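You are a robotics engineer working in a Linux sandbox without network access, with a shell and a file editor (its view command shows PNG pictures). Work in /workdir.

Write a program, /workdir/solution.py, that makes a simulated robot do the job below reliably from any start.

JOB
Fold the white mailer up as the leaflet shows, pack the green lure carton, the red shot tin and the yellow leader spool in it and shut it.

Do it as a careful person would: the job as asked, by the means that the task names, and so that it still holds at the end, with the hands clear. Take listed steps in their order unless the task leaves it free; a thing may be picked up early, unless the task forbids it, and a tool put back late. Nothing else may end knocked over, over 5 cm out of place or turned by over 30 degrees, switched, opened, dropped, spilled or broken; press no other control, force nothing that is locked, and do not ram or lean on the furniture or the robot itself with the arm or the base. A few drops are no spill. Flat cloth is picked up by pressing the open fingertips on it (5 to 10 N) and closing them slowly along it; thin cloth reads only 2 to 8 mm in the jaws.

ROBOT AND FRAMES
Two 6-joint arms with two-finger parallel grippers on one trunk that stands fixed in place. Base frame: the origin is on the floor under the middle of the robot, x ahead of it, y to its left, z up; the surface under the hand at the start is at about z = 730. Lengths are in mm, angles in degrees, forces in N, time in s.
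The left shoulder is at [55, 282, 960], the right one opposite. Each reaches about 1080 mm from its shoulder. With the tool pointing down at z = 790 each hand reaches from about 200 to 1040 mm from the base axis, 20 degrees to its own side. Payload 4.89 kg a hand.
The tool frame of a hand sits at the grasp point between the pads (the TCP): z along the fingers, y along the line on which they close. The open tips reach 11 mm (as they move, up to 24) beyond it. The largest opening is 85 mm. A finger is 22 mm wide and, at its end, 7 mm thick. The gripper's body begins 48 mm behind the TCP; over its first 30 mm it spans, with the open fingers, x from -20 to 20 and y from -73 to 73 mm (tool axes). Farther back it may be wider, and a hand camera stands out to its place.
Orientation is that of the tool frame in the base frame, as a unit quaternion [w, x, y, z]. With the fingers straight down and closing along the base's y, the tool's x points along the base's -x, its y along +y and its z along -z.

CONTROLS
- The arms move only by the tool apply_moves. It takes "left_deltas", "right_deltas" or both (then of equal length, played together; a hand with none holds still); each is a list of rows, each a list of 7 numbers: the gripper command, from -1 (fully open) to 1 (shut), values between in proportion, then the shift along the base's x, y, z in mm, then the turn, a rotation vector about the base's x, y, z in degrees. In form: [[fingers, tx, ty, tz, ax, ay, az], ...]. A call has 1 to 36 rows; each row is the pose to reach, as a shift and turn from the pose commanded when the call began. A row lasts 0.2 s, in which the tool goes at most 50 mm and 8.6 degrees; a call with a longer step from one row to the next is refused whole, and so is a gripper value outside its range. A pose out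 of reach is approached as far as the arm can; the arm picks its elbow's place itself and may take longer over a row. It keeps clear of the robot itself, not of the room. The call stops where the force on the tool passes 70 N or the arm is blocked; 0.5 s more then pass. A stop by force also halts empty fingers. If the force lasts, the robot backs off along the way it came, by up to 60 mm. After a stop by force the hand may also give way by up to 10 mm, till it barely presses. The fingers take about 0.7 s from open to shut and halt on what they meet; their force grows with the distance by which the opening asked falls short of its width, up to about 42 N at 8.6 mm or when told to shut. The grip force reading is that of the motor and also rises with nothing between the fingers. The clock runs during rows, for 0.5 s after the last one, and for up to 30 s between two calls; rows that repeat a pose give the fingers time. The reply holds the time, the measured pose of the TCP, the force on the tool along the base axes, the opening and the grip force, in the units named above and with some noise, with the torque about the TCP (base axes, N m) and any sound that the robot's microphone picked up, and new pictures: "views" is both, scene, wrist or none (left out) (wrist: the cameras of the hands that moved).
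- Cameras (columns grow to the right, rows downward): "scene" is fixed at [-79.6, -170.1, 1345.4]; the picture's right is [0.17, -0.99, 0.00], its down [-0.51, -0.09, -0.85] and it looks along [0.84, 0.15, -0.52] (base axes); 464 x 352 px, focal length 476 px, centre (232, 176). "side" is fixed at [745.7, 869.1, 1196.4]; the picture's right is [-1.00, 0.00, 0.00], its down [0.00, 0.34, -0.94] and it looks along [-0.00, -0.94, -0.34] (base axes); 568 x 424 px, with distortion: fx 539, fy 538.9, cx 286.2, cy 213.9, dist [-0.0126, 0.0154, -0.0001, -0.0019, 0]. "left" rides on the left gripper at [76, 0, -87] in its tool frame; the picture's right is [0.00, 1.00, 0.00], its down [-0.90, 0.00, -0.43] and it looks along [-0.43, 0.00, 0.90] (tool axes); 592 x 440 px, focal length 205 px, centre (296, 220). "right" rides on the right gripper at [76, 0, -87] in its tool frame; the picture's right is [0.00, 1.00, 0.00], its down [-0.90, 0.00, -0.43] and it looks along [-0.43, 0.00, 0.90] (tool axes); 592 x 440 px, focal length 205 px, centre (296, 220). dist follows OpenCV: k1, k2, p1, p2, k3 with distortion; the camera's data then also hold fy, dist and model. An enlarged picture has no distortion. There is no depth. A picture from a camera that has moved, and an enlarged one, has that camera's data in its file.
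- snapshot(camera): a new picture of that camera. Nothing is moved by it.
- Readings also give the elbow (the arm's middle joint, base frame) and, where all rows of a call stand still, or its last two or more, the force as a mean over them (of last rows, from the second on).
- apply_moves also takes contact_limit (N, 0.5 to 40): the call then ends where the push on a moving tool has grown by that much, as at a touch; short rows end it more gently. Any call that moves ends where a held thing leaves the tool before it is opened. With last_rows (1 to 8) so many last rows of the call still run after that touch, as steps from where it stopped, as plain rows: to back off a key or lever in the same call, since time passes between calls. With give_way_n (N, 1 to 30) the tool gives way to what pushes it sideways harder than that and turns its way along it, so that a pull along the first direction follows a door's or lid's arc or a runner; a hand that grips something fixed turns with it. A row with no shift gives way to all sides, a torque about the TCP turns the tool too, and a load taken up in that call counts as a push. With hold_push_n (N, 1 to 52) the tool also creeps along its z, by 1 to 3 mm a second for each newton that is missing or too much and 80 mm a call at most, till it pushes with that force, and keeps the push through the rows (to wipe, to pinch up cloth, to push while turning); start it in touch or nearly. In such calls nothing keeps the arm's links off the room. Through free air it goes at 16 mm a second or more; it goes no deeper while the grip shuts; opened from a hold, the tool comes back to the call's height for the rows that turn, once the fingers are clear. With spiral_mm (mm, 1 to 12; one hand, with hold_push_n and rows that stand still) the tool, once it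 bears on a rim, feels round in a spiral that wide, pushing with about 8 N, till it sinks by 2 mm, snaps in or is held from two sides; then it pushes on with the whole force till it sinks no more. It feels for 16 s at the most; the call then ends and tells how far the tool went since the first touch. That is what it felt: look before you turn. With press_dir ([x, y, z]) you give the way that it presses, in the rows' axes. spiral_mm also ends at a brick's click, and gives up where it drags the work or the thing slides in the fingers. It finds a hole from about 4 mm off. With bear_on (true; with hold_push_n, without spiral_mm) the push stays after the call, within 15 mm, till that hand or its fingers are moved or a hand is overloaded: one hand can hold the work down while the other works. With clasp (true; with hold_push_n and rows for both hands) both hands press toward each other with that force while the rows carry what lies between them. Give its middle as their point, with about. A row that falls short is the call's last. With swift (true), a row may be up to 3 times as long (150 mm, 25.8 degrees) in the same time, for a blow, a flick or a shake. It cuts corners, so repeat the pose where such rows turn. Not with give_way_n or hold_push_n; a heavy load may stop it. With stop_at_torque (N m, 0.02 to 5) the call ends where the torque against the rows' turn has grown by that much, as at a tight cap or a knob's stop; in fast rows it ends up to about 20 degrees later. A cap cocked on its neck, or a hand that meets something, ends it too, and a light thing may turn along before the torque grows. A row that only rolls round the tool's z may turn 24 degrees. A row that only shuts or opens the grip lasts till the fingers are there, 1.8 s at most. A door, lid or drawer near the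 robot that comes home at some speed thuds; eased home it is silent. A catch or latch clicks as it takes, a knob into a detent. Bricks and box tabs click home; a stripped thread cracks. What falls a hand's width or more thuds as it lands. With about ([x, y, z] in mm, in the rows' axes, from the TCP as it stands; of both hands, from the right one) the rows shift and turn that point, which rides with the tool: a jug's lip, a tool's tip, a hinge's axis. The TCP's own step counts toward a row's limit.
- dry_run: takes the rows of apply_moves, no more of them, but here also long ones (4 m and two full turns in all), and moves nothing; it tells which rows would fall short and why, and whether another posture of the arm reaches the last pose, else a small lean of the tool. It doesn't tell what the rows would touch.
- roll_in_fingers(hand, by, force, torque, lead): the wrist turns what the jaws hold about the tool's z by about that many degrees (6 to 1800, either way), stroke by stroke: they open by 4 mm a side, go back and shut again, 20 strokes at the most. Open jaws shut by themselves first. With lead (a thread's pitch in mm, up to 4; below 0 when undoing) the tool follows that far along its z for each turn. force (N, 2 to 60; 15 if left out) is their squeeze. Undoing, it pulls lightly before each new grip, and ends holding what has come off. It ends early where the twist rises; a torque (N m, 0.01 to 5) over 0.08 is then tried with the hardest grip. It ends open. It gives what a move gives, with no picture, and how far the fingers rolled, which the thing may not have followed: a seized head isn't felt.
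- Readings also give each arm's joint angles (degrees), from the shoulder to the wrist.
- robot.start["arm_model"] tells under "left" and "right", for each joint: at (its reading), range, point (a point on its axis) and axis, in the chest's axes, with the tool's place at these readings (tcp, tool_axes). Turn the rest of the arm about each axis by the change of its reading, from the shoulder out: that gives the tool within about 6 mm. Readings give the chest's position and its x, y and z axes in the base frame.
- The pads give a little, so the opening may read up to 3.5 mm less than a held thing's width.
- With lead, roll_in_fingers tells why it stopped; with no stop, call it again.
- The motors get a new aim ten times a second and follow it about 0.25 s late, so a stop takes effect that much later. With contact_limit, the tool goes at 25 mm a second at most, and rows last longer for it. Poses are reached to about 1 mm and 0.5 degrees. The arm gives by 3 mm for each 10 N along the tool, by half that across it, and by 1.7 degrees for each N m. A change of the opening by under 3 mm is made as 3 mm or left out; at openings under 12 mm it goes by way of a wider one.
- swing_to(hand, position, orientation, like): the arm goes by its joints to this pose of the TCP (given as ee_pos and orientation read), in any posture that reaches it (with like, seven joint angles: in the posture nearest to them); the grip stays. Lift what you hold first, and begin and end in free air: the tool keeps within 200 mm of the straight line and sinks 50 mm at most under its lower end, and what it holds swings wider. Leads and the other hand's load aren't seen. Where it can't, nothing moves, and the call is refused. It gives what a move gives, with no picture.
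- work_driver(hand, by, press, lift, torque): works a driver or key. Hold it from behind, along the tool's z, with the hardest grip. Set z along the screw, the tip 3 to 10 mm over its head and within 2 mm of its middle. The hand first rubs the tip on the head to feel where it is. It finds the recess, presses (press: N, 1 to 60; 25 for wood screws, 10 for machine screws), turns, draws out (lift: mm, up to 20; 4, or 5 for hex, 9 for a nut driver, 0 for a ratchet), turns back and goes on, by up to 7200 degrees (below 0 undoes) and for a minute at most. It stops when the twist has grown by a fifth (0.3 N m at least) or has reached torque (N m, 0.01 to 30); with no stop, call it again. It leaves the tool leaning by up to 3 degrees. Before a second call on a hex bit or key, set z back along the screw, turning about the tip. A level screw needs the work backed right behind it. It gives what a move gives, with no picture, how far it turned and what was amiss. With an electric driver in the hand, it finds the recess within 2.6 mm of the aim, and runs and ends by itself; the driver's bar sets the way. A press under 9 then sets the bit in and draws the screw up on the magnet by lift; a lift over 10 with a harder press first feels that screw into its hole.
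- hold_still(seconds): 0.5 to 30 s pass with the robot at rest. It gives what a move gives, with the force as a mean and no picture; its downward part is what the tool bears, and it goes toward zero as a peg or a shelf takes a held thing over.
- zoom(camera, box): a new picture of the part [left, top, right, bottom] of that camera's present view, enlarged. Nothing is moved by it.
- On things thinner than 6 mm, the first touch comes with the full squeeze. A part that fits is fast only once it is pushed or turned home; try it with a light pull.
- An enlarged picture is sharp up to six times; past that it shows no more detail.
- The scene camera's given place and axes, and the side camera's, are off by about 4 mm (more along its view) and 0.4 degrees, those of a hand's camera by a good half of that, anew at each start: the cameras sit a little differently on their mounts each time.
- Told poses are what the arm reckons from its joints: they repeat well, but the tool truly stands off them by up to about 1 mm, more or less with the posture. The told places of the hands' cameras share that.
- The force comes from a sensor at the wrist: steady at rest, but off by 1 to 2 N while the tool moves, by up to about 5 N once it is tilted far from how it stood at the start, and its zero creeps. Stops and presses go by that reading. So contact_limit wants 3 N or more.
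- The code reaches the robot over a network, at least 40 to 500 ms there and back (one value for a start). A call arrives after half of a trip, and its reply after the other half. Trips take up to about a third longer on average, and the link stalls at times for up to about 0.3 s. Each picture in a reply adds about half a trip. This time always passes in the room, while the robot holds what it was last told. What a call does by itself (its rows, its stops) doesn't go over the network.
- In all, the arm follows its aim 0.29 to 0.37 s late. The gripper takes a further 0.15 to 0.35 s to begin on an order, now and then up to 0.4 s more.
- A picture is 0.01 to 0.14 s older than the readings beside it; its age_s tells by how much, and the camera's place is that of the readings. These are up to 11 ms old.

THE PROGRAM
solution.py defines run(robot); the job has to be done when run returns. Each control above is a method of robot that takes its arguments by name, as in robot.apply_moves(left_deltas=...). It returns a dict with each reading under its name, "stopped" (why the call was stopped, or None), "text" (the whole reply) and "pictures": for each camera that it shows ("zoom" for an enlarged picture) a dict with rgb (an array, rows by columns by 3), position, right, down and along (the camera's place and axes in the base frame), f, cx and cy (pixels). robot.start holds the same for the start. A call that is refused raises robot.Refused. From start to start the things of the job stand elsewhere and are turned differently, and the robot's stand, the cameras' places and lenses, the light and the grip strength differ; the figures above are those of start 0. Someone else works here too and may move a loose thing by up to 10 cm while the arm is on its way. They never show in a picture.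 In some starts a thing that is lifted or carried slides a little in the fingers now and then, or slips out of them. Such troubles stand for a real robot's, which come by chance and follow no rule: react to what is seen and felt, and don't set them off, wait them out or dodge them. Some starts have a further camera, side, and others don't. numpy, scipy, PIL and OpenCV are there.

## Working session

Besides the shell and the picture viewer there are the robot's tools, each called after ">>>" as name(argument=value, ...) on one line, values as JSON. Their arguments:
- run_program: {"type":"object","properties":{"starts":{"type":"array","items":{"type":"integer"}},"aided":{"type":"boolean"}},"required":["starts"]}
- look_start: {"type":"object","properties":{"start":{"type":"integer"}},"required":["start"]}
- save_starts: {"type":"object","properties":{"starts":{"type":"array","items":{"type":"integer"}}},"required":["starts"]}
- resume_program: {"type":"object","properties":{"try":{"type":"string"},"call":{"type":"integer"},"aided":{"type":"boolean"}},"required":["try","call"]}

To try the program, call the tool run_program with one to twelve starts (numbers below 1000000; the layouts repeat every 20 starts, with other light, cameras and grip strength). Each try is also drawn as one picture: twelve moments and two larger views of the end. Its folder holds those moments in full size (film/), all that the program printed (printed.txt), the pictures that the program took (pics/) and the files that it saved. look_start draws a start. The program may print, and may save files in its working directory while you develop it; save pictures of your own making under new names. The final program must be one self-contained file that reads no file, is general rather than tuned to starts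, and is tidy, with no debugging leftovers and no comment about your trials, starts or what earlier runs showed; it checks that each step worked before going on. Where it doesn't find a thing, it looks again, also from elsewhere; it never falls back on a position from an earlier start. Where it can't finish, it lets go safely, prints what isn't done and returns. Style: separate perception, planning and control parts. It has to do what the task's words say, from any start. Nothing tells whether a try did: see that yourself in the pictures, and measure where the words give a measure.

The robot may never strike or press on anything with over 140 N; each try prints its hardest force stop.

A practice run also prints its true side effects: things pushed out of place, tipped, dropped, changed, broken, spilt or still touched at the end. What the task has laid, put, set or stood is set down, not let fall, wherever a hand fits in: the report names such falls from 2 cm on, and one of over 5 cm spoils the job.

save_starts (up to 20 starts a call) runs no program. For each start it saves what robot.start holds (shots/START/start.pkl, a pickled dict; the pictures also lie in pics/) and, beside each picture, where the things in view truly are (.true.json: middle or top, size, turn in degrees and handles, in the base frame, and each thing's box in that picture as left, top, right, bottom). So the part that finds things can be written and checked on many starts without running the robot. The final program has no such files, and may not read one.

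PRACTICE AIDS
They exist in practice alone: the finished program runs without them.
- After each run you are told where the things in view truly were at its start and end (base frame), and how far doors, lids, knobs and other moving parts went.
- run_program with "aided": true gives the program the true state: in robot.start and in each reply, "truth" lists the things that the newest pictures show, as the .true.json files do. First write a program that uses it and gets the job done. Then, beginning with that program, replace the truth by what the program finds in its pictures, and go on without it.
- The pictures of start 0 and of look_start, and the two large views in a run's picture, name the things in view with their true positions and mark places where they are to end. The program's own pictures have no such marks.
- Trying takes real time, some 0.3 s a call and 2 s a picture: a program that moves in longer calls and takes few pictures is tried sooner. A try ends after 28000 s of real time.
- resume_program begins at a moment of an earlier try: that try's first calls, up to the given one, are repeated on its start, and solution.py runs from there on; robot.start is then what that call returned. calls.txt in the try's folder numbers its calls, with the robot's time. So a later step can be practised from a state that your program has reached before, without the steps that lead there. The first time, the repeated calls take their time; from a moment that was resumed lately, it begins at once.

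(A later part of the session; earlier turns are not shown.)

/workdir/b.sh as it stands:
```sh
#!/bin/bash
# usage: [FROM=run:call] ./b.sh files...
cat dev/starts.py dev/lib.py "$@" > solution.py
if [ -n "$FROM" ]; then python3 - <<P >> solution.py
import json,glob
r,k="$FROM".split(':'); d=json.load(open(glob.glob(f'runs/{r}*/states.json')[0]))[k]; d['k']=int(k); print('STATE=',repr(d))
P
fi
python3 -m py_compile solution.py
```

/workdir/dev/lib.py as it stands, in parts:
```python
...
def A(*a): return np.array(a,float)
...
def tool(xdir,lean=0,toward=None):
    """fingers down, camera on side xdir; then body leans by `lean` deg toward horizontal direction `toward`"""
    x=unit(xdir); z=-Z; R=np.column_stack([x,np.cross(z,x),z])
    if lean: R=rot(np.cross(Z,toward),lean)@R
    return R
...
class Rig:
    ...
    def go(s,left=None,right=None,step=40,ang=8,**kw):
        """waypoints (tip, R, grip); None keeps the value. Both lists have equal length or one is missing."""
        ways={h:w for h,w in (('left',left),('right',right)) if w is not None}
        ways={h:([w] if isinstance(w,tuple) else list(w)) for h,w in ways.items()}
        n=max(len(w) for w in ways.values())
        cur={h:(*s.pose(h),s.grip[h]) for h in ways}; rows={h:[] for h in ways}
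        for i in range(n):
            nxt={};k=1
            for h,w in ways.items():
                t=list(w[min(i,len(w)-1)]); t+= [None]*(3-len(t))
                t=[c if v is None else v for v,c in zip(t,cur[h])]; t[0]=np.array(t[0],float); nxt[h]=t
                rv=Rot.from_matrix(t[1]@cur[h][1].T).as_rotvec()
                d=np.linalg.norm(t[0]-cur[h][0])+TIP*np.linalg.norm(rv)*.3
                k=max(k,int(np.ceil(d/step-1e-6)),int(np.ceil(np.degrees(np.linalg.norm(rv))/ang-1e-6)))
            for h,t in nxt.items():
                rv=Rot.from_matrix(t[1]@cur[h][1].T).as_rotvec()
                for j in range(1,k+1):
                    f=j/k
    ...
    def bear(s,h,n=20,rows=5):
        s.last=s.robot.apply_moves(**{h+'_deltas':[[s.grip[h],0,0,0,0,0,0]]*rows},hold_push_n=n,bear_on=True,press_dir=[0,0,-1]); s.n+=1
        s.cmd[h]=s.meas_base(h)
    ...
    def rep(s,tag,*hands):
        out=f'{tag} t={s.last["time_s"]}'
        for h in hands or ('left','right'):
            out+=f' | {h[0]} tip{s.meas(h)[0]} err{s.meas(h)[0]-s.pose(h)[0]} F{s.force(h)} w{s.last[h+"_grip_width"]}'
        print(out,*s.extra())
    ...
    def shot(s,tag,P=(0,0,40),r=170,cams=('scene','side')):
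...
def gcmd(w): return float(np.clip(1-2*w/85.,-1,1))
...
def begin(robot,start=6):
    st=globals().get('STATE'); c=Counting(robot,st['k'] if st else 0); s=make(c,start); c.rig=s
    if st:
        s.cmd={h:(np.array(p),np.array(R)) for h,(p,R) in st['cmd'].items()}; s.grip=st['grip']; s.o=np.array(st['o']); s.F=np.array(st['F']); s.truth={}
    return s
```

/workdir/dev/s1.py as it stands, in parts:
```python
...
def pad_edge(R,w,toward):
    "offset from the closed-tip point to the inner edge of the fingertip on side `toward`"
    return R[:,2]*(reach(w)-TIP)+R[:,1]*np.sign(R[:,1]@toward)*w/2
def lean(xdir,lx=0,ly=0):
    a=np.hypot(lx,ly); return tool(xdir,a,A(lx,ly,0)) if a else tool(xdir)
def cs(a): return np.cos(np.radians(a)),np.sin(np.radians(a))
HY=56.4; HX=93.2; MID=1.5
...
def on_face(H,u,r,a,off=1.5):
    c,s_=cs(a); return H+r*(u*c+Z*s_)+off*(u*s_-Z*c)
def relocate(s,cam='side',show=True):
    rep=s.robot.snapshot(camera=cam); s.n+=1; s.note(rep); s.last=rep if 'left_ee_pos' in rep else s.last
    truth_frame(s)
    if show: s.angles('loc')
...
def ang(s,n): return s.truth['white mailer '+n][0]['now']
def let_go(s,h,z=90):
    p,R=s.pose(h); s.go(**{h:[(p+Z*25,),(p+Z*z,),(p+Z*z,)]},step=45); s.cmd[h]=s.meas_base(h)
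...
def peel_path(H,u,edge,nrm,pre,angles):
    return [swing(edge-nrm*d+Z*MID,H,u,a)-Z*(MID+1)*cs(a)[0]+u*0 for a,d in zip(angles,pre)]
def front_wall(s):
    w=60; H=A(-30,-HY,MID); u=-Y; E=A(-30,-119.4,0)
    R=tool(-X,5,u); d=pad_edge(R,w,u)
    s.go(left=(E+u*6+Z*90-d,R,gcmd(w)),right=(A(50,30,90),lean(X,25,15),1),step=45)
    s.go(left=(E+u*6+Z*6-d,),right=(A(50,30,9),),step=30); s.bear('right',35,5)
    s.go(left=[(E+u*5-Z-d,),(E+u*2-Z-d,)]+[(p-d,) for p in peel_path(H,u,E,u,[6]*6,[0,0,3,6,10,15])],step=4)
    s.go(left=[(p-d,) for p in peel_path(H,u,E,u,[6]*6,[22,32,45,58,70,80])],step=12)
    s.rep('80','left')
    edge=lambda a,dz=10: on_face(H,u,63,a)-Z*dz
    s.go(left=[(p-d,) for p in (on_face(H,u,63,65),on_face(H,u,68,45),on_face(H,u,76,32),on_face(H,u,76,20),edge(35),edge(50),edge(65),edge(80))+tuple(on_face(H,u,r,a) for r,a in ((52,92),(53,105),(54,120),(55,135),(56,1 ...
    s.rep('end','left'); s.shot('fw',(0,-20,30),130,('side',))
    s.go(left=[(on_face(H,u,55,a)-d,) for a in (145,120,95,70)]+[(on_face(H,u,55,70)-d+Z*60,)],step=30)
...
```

```bash
cd /workdir
python3 - <<'E'
s=open('/workdir/dev/s1.py').read()
s=s[:s.index('def front_wall(s)')]
s+='''def front_lift(s):
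    w=60; H=A(-25,-HY,MID); u=-Y; E=A(-25,-119.4,0)
    R=tool(-X,5,u); d=pad_edge(R,w,u)
    s.go(left=(E+u*6+Z*90-d,R,gcmd(w)),right=(A(50,30,90),lean(X,25,15),1),step=45)
    s.go(left=(E+u*6+Z*6-d,),right=(A(50,30,9),),step=30); s.bear('right',35,5)
    s.go(left=[(E+u*5-Z-d,),(E+u*2-Z-d,)]+[(p-d,) for p in peel_path(H,u,E,u,[6]*6,[0,0,3,6,10,15])],step=4)
    s.go(left=[(p-d,) for p in peel_path(H,u,E,u,[6]*7,[22,32,45,58,70,80,90])],step=12)
    s.rep('90','left')
    edge=lambda a,dz=10: on_face(H,u,63,a)-Z*dz
    R0=tool(-X); d0=pad_edge(R0,w,u)
    s.go(left=[(p-d,) for p in (on_face(H,u,63,70),on_face(H,u,68,50),on_face(H,u,76,36),on_face(H,u,76,22),edge(42,12))]+[(edge(62,20)-d0,R0),(A(-25,-HY,30),)],step=16)
    s.go(left=[(A(-25,-HY,30),None,1)]*4)
    s.rep('pinch','left')
def floor_swing(s,top=100):
    let_go(s,'right',30)
    s.go(right=[(A(60,97,30),lean(X,28,18)),(A(60,97,9),)],step=30); s.bear('right',30,5)
    def pose(b):
        l=0.25*b; c,s_=cs(b); cl,sl=cs(l)
        return A(-25,HY-2*HY*c+28.5*sl,MID+2*HY*s_+28.5*cl),lean(-X,0,l)
    s.go(left=[pose(b) for b in np.linspace(0,top,11)[1:]]+[pose(top)],step=25)
    s.rep('top'); s.shot('top',(30,50,100),200,('scene',))
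    s.go(left=[pose(b) for b in np.linspace(top,48,5)[1:]],step=30)
    let_go(s,'right',30); s.go(right=[(A(190,110,90),),(A(200,120,230),tool(X))],step=45)
    s.go(left=[pose(b) for b in np.linspace(48,0,6)[1:]],step=25); s.rep('down','left')
    s.go(left=[(A(-25,-HY,30),None,gcmd(30))]*2+[(A(-25,-HY-25,32),None,gcmd(60)),(A(-25,-HY-30,32),None,gcmd(70)),(A(-25,-HY-30,110),)],step=20)
def back_fold(s):
    H=A(30,HY,MID); u=Y
    R=tool(X); a0=ang(s,'back wall')-6
    s.go(left=(A(-145,-5,100),lean(-X,-25,0),gcmd(50)),right=(on_face(H,u,200,a0,0)+Y*60+Z*60+X*100,R,1),step=45)
    s.go(left=(A(-145,-5,7),),right=(on_face(H,u,200,a0,0)+Y*50,),step=45); s.bear('left',40,5)
    s.go(right=[(on_face(H,u,r,a,o),) for r,a,o in ((190,60,20),(175,75,25),(162,90,25),(155,105,15),(150,120,6))],step=30)
    s.rep('120','right'); s.shot('120',(0,0,100),200,('scene',))
    s.go(right=[(on_face(H,u,r,a,o),) for r,a,o in ((120,128,6),(95,135,6),(80,142,5),(78,152,4),(78,160,3),(78,165,3))],step=15)
    s.rep('165','right'); s.shot('165',(0,-30,40),200)
    s.go(right=[(on_face(H,u,r,a,o),) for r,a,o in ((85,150,5),(110,135,6),(150,120,8),(170,100,25),(200,80,25),(260,78,25))],step=35)
'''
open('/workdir/dev/s1.py','w').write(s)
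E
cat > dev/e1.py <<'E'
def run(robot):
    s=begin(robot)
    front_lift(s); floor_swing(s); relocate(s,'scene'); s.shot('rel',(30,50,100),200,('scene',))
    if ang(s,'back wall')<30: return
    back_fold(s); relocate(s,'scene'); s.shot('rel',(30,50,100),200)
E
./b.sh dev/s1.py dev/e1.py
```

```text
(no output)
```

>>> run_program(starts=[6], aided=true)

```text
start 6: the program ran to its end; ended at 69 s after 31 calls; force stops 0; side effects: order box left side is still touched; order box left roll is still touched; picture: runs/018_start6/film.png
truly, at the start (base frame, mm): white mailer middle [536.0, -49.0, 731.0], turned -147.0 degrees; green lure carton middle [803.0, 215.0, 738.0], turned -46.0 degrees; white mailer inside top [538.0, -52.0, 733.0], turned -147.0 degrees; red shot tin middle [685.0, 237.0, 738.0], turned -153.0 degrees; yellow leader spool middle [613.0, 178.0, 738.0], turned 153.0 degrees; white mailer lid middle [631.0, -195.0, 731.0], turned to -0.0 degrees (shut 90.0, open 0.0); white mailer right lid wing middle [543.0, -253.0, 731.0], turned to 0.0 degrees (shut 90.0, open 0.0); white mailer back wall middle [584.0, -123.0, 731.0], turned to -0.0 degrees (shut 90.0, open 0.0); white mailer right back ear middle [487.0, -184.0, 731.0], turned to 0.0 degrees (shut 90.0, open 0.0); white mailer tuck flap middle [677.0, -265.0, 731.0], turned to -0.0 degrees (shut 90.0, open 0.0); white mailer left lid wing middle [720.0, -138.0, 731.0], turned to 0.0 degrees (shut 90.0, open 0.0); white mailer right outer wall middle [431.0, -117.0, 731.0], turned to -0.0 degrees (shut 90.0, open 0.0); white mailer left back ear middle [680.0, -59.0, 731.0], turned to 0.0 degrees (shut 90.0, open 0.0); white mailer right wall top middle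 [402.0, -136.0, 731.0], turned to 0.0 degrees (shut 90.0, open 0.0); white mailer right inner wall middle [374.0, -155.0, 731.0], turned to 0.0 degrees (shut 90.0, open 0.0); white mailer left outer wall middle [641.0, 19.0, 731.0], turned to -0.0 degrees (shut 90.0, open 0.0)
truly, at the end (base frame, mm): white mailer middle [552.0, -65.0, 732.0], turned -143.0 degrees; green lure carton middle [803.0, 215.0, 738.0], turned -46.0 degrees; white mailer inside top [555.0, -68.0, 733.0], turned -143.0 degrees; red shot tin middle [685.0, 237.0, 738.0], turned -153.0 degrees; yellow leader spool middle [613.0, 178.0, 738.0], turned 153.0 degrees; white mailer left wall top middle [681.0, 31.0, 731.0], turned to 1.2 degrees (shut 90.0, open 0.0); white mailer left outer wall middle [653.0, 10.0, 731.0], turned to -0.2 degrees (shut 90.0, open 0.0); white mailer left inner wall middle [708.0, 51.0, 732.0], turned to -0.0 degrees (shut 90.0, open 0.0); white mailer left back ear middle [683.0, -48.0, 761.0], turned to -9.2 degrees (shut 90.0, open 0.0); white mailer left front ear middle [594.0, 72.0, 742.0], turned to -0.0 degrees (shut 90.0, open 0.0); white mailer left lid wing middle [665.0, -40.0, 846.0], turned to 0.1 degrees (shut 90.0, open 0.0); white mailer tuck flap middle [565.0, -82.0, 924.0], turned to -0.7 degrees (shut 90.0, open 0.0); white mailer back wall middle [589.0, -114.0, 763.0], turned to 82.2 degrees (shut 90.0, open 0.0); white mailer front wall middle [501.0, 4.0, 742.0], turned to 19.8 degrees (shut 90.0, open 0.0); white mailer lid middle [581.0, -103.0, 846.0], turned to 26.4 degrees (shut 90.0, open 0.0); white mailer right lid wing middle [496.0, -166.0, 846.0], turned to 0.8 degrees (shut 90.0, open 0.0)
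truly, parts that move: white mailer lid turns from 90 (shut) to 0 (open) degrees: -0 at the start, -0 to 47.4 on the way, 26.4 at the end; white mailer right lid wing turns from 90 (shut) to 0 (open) degrees: 0 at the start, 0 to 0.8 on the way, 0.8 at the end; white mailer back wall turns from 90 (shut) to 0 (open) degrees: -0 at the start, -0 to 147.3 on the way, 82.2 at the end; white mailer right back ear turns from 90 (shut) to 0 (open) degrees: 0 at the start, -22.7 to 1.4 on the way, -22.7 at the end; white mailer tuck flap turns from 90 (shut) to 0 (open) degrees: -0 at the start, -0.7 to 1.9 on the way, -0.7 at the end; white mailer left lid wing turns from 90 (shut) to 0 (open) degrees: 0 at the start, 0 to 0.1 on the way, 0.1 at the end; white mailer right outer wall turns from 90 (shut) to 0 (open) degrees: -0 at the start, -3.1 to 1.4 on the way, 0.5 at the end; white mailer left back ear turns from 90 (shut) to 0 (open) degrees: 0 at the start, -22.8 to 0.1 on the way, -9.2 at the end
90 t=15.4 | l tip[-25.7 -27.1  60.5] err[-0.7 -1.   4.4] F[-4.1 -4.7 11.4] w61.5
pinch t=22.0 | l tip[-25.1 -55.4  30.7] err[-0.1  1.   0.7] F[0.7 2.5 0. ] w3.2
  SHORT right 13.9 []
top t=31.2 | l tip[-25.8  84.7 140.3] err[-0.8 -3.4  1.9] F[-3.7 -8.4  1.9] w3.2 | r tip[59.6 98.   7.4] err[-0.8  1.   0.1] F[ 1.   1.1 27.9] w0.0
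    top M[-2.8 65.1 58. ] yaw-1 tilt96 BW=96 FW=21 LOW=-3 RBE=1 RLW=1 ROW=-3
down t=40.7 | l tip[-24.7 -56.2  31.2] err[0.3 0.2 1.2] F[-0.2 -0.3  1.4] w2.8
   moved [-3.9 23.8] 4.2    loc M[ 0.5 -0.1  2. ] yaw-0 tilt0 BW=41 FW=49 LIW=-1 LOW=1 RBE=1 RLW=1
    rel M[ 0.5 -0.1  2. ] yaw-0 tilt0 BW=41 FW=49 LIW=-1 LOW=1 RBE=1 RLW=1
120 t=57.1 | r tip[ 29.2 -13.1 134.8] err[-0.8  0.3  0.4] F[0.3 1.2 1.6] w0.0
    120 M[-0.7 -1.7  2. ] yaw-0 tilt0 BW=91 FW=48 LWT=1 Lid=45 RLW=1 TF=2
  SHORT right 15.3 []
165 t=61.0 | r tip[ 28.8 -14.9  39.5] err[-1.2  3.3 14.9] F[ 8.9  4.8 35.8] w0.0
    165 M[-0.7 -1.7  1. ] yaw-0 tilt0 BW=147 FW=4 LBE=-23 LWT=1 Lid=45 RBE=-23 RLW=1
   moved [-1.1 -1.5] -0.6    loc M[ 0.4 -0.2  2. ] yaw0 tilt0 BW=82 FW=20 LBE=-9 LWT=1 Lid=26 RBE=-23 RLW=1 TF=-1
    rel M[ 0.4 -0.2  2. ] yaw0 tilt0 BW=82 FW=20 LBE=-9 LWT=1 Lid=26 RLW=1 TF=-1
```

View /workdir/runs/018_start6/sheet.jpg

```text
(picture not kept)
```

```bash
cd /workdir && cat runs/018_start6/calls.txt | tr '\n' ';'
```

```text
1 4.8 s apply_moves;2 6.5 s apply_moves;3 8.7 s apply_moves;4 12.2 s apply_moves;5 15.4 s apply_moves;6 19.1 s apply_moves;7 22.0 s apply_moves;8 23.8 s apply_moves;9 25.8 s apply_moves;10 27.9 s apply_moves;11 31.2 s apply_moves;12 31.7 s zoom;13 33.9 s apply_moves;14 35.6 s apply_moves;15 38.5 s apply_moves;16 40.7 s apply_moves;17 44.1 s apply_moves;18 44.7 s snapshot;19 45.5 s zoom;20 47.9 s apply_moves;21 49.9 s apply_moves;22 52.7 s apply_moves;23 57.1 s apply_moves;24 57.6 s zoom;25 61.0 s apply_moves;26 61.6 s zoom;27 62.3 s zoom;28 66.2 s apply_moves;29 66.8 s snapshot;30 67.5 s zoom;31 68.2 s zoom;
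```

```bash
cd /workdir
python3 - <<'E'
s=open('/workdir/dev/s1.py').read()
s=s[:s.index('def floor_swing')]
s+='''def floor_swing(s,top=115):
    let_go(s,'right',30)
    s.go(right=[(A(60,106,30),lean(X,28,26)),(A(60,106,10),)],step=30); s.bear('right',30,5)
    def pose(b,shift=A(0,0,0)):
        l=0.22*b; c,s_=cs(b); cl,sl=cs(l)
        return A(-25,HY-2*HY*c+28.5*sl,MID+2*HY*s_+28.5*cl)+shift,lean(-X,0,l)
    s.go(left=[pose(b) for b in np.linspace(0,top,12)[1:]]+[pose(top)],step=25)
    s.rep('top'); s.shot('top',(30,50,100),200,('scene',))
    s.go(left=[pose(b) for b in np.linspace(top,56,5)[1:]],step=30)
    let_go(s,'right',30); s.go(right=[(A(190,110,90),),(A(200,120,230),tool(X))],step=45)
    sh=A(25,-15,0); H=A(-25,-HY,MID)+sh
    s.go(left=[pose(b,sh*(1-b/56)) for b in np.linspace(56,0,6)[1:]]+[(on_face(H,-Y,28.5,68,0),lean(-X,0,-22))],step=25); s.rep('down','left')
    s.go(left=[(None,None,gcmd(36))]*3+[(s.pose('left')[0]-Y*8,None,gcmd(60))]*2+[(s.pose('left')[0]-Y*35+Z*70,)],step=30)
def back_fold(s):
    H=A(30,HY,MID); u=Y
    R=tool(X); a0=ang(s,'back wall')-6
    s.go(left=(A(-148,-5,100),lean(-X,-25,0),1),right=(on_face(H,u,200,a0,0)+Y*50+Z*60+X*100,R,1),step=45)
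    s.go(left=(A(-148,-5,10),),right=(on_face(H,u,200,a0,0)+Y*45,),step=45); s.bear('left',40,5)
    s.go(right=[(on_face(H,u,r,a,o),lean(X,0,l)) for r,a,o,l in ((195,65,22,0),(180,80,22,8),(160,92,15,18),(130,96,10,28),(90,98,7,30),(52,100,7,30))],step=25)
    s.rep('100','right'); s.shot('100',(0,0,100),200,('side',))
    s.go(right=[(on_face(H,u,r,a,o),lean(X,0,l)) for r,a,o,l in ((51,115,6,24),(51,130,5,18),(51,142,4,14),(51,153,3,12),(51,163,3,10),(51,168,3,10))],step=15)
    s.rep('168','right'); s.shot('168',(0,-30,40),200)
    s.go(right=[(on_face(H,u,r,a,o),lean(X,0,l)) for r,a,o,l in ((51,150,4,14),(51,125,6,22),(52,100,8,30),(55,78,22,30))]+[(A(30,130,150),),(A(60,130,260),R)],step=35)
'''
s=s.replace("t=list(w[min","t=list(w[min")
open('/workdir/dev/s1.py','w').write(s)
E
cat > dev/e1.py <<'E'
def run(robot):
    s=begin(robot)
    floor_swing(s); relocate(s,'scene'); s.shot('rel',(30,50,100),200,('scene',))
    if ang(s,'back wall')<30: return
    back_fold(s); relocate(s,'scene'); s.shot('rel',(30,50,100),200)
E
FROM=018:7 ./b.sh dev/s1.py dev/e1.py
```

```text
(no output)
```

>>> resume_program(try="018_start6", call=7, aided=true)

```text
start 6: the program ran to its end; ended at 70 s after 24 calls; force stops 0; side effects: order box left roll is still touched; picture: runs/019_start6/film.png
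truly, at the start (base frame, mm): white mailer middle [536.0, -49.0, 731.0], turned -147.0 degrees; green lure carton middle [803.0, 215.0, 738.0], turned -46.0 degrees; white mailer inside top [538.0, -52.0, 733.0], turned -147.0 degrees; red shot tin middle [685.0, 237.0, 738.0], turned -153.0 degrees; yellow leader spool middle [613.0, 178.0, 738.0], turned 153.0 degrees; white mailer lid middle [631.0, -195.0, 731.0], turned to -0.0 degrees (shut 90.0, open 0.0); white mailer right lid wing middle [543.0, -253.0, 731.0], turned to 0.0 degrees (shut 90.0, open 0.0); white mailer back wall middle [584.0, -123.0, 731.0], turned to -0.0 degrees (shut 90.0, open 0.0); white mailer right back ear middle [487.0, -184.0, 731.0], turned to 0.0 degrees (shut 90.0, open 0.0); white mailer tuck flap middle [677.0, -265.0, 731.0], turned to -0.0 degrees (shut 90.0, open 0.0); white mailer left lid wing middle [720.0, -138.0, 731.0], turned to 0.0 degrees (shut 90.0, open 0.0); white mailer right outer wall middle [431.0, -117.0, 731.0], turned to -0.0 degrees (shut 90.0, open 0.0); white mailer left back ear middle [680.0, -59.0, 731.0], turned to 0.0 degrees (shut 90.0, open 0.0); white mailer right wall top middle [402.0, -136.0, 731.0], turned to 0.0 degrees (shut 90.0, open 0.0); white mailer right inner wall middle [374.0, -155.0, 731.0], turned to 0.0 degrees (shut 90.0, open 0.0); white mailer left outer wall middle [641.0, 19.0, 731.0], turned to -0.0 degrees (shut 90.0, open 0.0)
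truly, at the end (base frame, mm): white mailer middle [514.0, -55.0, 732.0], turned -148.0 degrees; green lure carton middle [803.0, 215.0, 738.0], turned -46.0 degrees; white mailer inside top [516.0, -59.0, 733.0], turned -148.0 degrees; red shot tin middle [685.0, 237.0, 738.0], turned -153.0 degrees; yellow leader spool middle [613.0, 178.0, 738.0], turned 153.0 degrees; white mailer left wall top middle [649.0, 30.0, 731.0], turned to 0.8 degrees (shut 90.0, open 0.0); white mailer left outer wall middle [620.0, 11.0, 731.0], turned to -0.2 degrees (shut 90.0, open 0.0); white mailer left inner wall middle [678.0, 48.0, 732.0], turned to 0.1 degrees (shut 90.0, open 0.0); white mailer left back ear middle [646.0, -51.0, 761.0], turned to -13.7 degrees (shut 90.0, open 0.0); white mailer left front ear middle [569.0, 74.0, 750.0], turned to -0.0 degrees (shut 90.0, open 0.0); white mailer left lid wing middle [634.0, -49.0, 849.0], turned to 0.1 degrees (shut 90.0, open 0.0); white mailer tuck flap middle [540.0, -97.0, 931.0], turned to 1.0 degrees (shut 90.0, open 0.0); white mailer back wall middle [546.0, -107.0, 763.0], turned to 82.0 degrees (shut 90.0, open 0.0); white mailer front wall middle [471.0, 13.0, 751.0], turned to 39.0 degrees (shut 90.0, open 0.0); white mailer right lid wing middle [456.0, -161.0, 849.0], turned to 0.9 degrees (shut 90.0, open 0.0); white mailer lid middle [545.0, -105.0, 849.0], turned to 14.4 degrees (shut 90.0, open 0.0)
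truly, parts that move: white mailer lid turns from 90 (shut) to 0 (open) degrees: -0 at the start, -0.1 to 14.5 on the way, 14.4 at the end; white mailer right lid wing turns from 90 (shut) to 0 (open) degrees: 0 at the start, 0 to 1 on the way, 0.9 at the end; white mailer back wall turns from 90 (shut) to 0 (open) degrees: -0 at the start, -0.1 to 149.5 on the way, 82 at the end; white mailer right back ear turns from 90 (shut) to 0 (open) degrees: 0 at the start, -27.5 to 1.3 on the way, -27.5 at the end; white mailer tuck flap turns from 90 (shut) to 0 (open) degrees: -0 at the start, -0 to 1 on the way, 1 at the end; white mailer left lid wing turns from 90 (shut) to 0 (open) degrees: 0 at the start, 0 to 0.1 on the way, 0.1 at the end; white mailer right outer wall turns from 90 (shut) to 0 (open) degrees: -0 at the start, -6.3 to 0.8 on the way, 0.1 at the end; white mailer left back ear turns from 90 (shut) to 0 (open) degrees: 0 at the start, -27.5 to 0.1 on the way, -13.7 at the end
  SHORT right 14.4 []
top t=31.4 | l tip[-25.5 109.4 134.9] err[-0.5 -6.9  5.4] F[-4.3 -5.9  9.5] w3.2 | r tip[ 59.4 107.    7.3] err[-0.5  1.  -0.2] F[ 1.1  0.2 30.1] w0.0
    top M[-3.2 77.3 55. ] yaw-2 tilt108 BW=108 FW=9 LOW=-3 Lid=1 RBE=1 RLW=1 ROW=-6
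down t=43.2 | l tip[ -0.3 -82.4  28.9] err[-0.3 -0.3  1. ] F[-0.9 -0.5  4.2] w2.8
   moved [23.3 -4.9] -0.0    loc M[0.3 0.4 1. ] yaw-0 tilt0 BW=48 FW=39 LIW=-1 LOW=1 RLW=1
    rel M[0.3 0.4 1. ] yaw-0 tilt0 BW=48 FW=39 LIW=-1 LOW=1 RLW=1
100 t=58.0 | r tip[30.7 53.9 54.1] err[ 0.7 -0.4  0.2] F[0.1 1.4 1.5] w0.0
    100 M[-0.3 -0.5  2. ] yaw-0 tilt0 BW=98 LWT=1 Lid=14 RBE=1 RLW=1
  SHORT right 16.9 []
168 t=61.5 | r tip[29.5 12.  31.2] err[-0.5  4.9 16.2] F[ 8.7 14.7 39.7] w0.0
    168 M[-1.4 -2.2  1. ] yaw-1 tilt0 BW=150 FW=39 LBE=-28 LWT=1 Lid=14 RBE=-28 RLW=1
   moved [-1.2 -2.1] -0.9    loc M[-0.2 -0.   2. ] yaw-0 tilt0 BW=82 FW=39 LBE=-14 LWT=1 Lid=14 RBE=-28 RLW=1 TF=1
    rel M[-0.2 -0.   2. ] yaw-0 tilt0 BW=82 FW=39 LBE=-14 LWT=1 Lid=14 RLW=1 TF=1
```

```bash
cd /workdir; ls; cat b.sh; ls runs 2>/dev/null | tail -30
```

```text
__pycache__
b.sh
dev
pics
runs
shots
solution.py
start0
tmp
#!/bin/bash
# usage: [FROM=run:call] ./b.sh files...
cat dev/starts.py dev/lib.py "$@" > solution.py
if [ -n "$FROM" ]; then python3 - <<P >> solution.py
import json,glob
r,k="$FROM".split(':'); d=json.load(open(glob.glob(f'runs/{r}*/states.json')[0]))[k]; d['k']=int(k); print('STATE=',repr(d))
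P
fi
python3 -m py_compile solution.py
002_start5
003_start6
004_start6
005_start6
006_start6
007_start6
008_start6
009_start6
010_start6
011_start6
012_start6
013_start6
014_start6
015_start6
016_start6
017_start6
018_start6
019_start6
```

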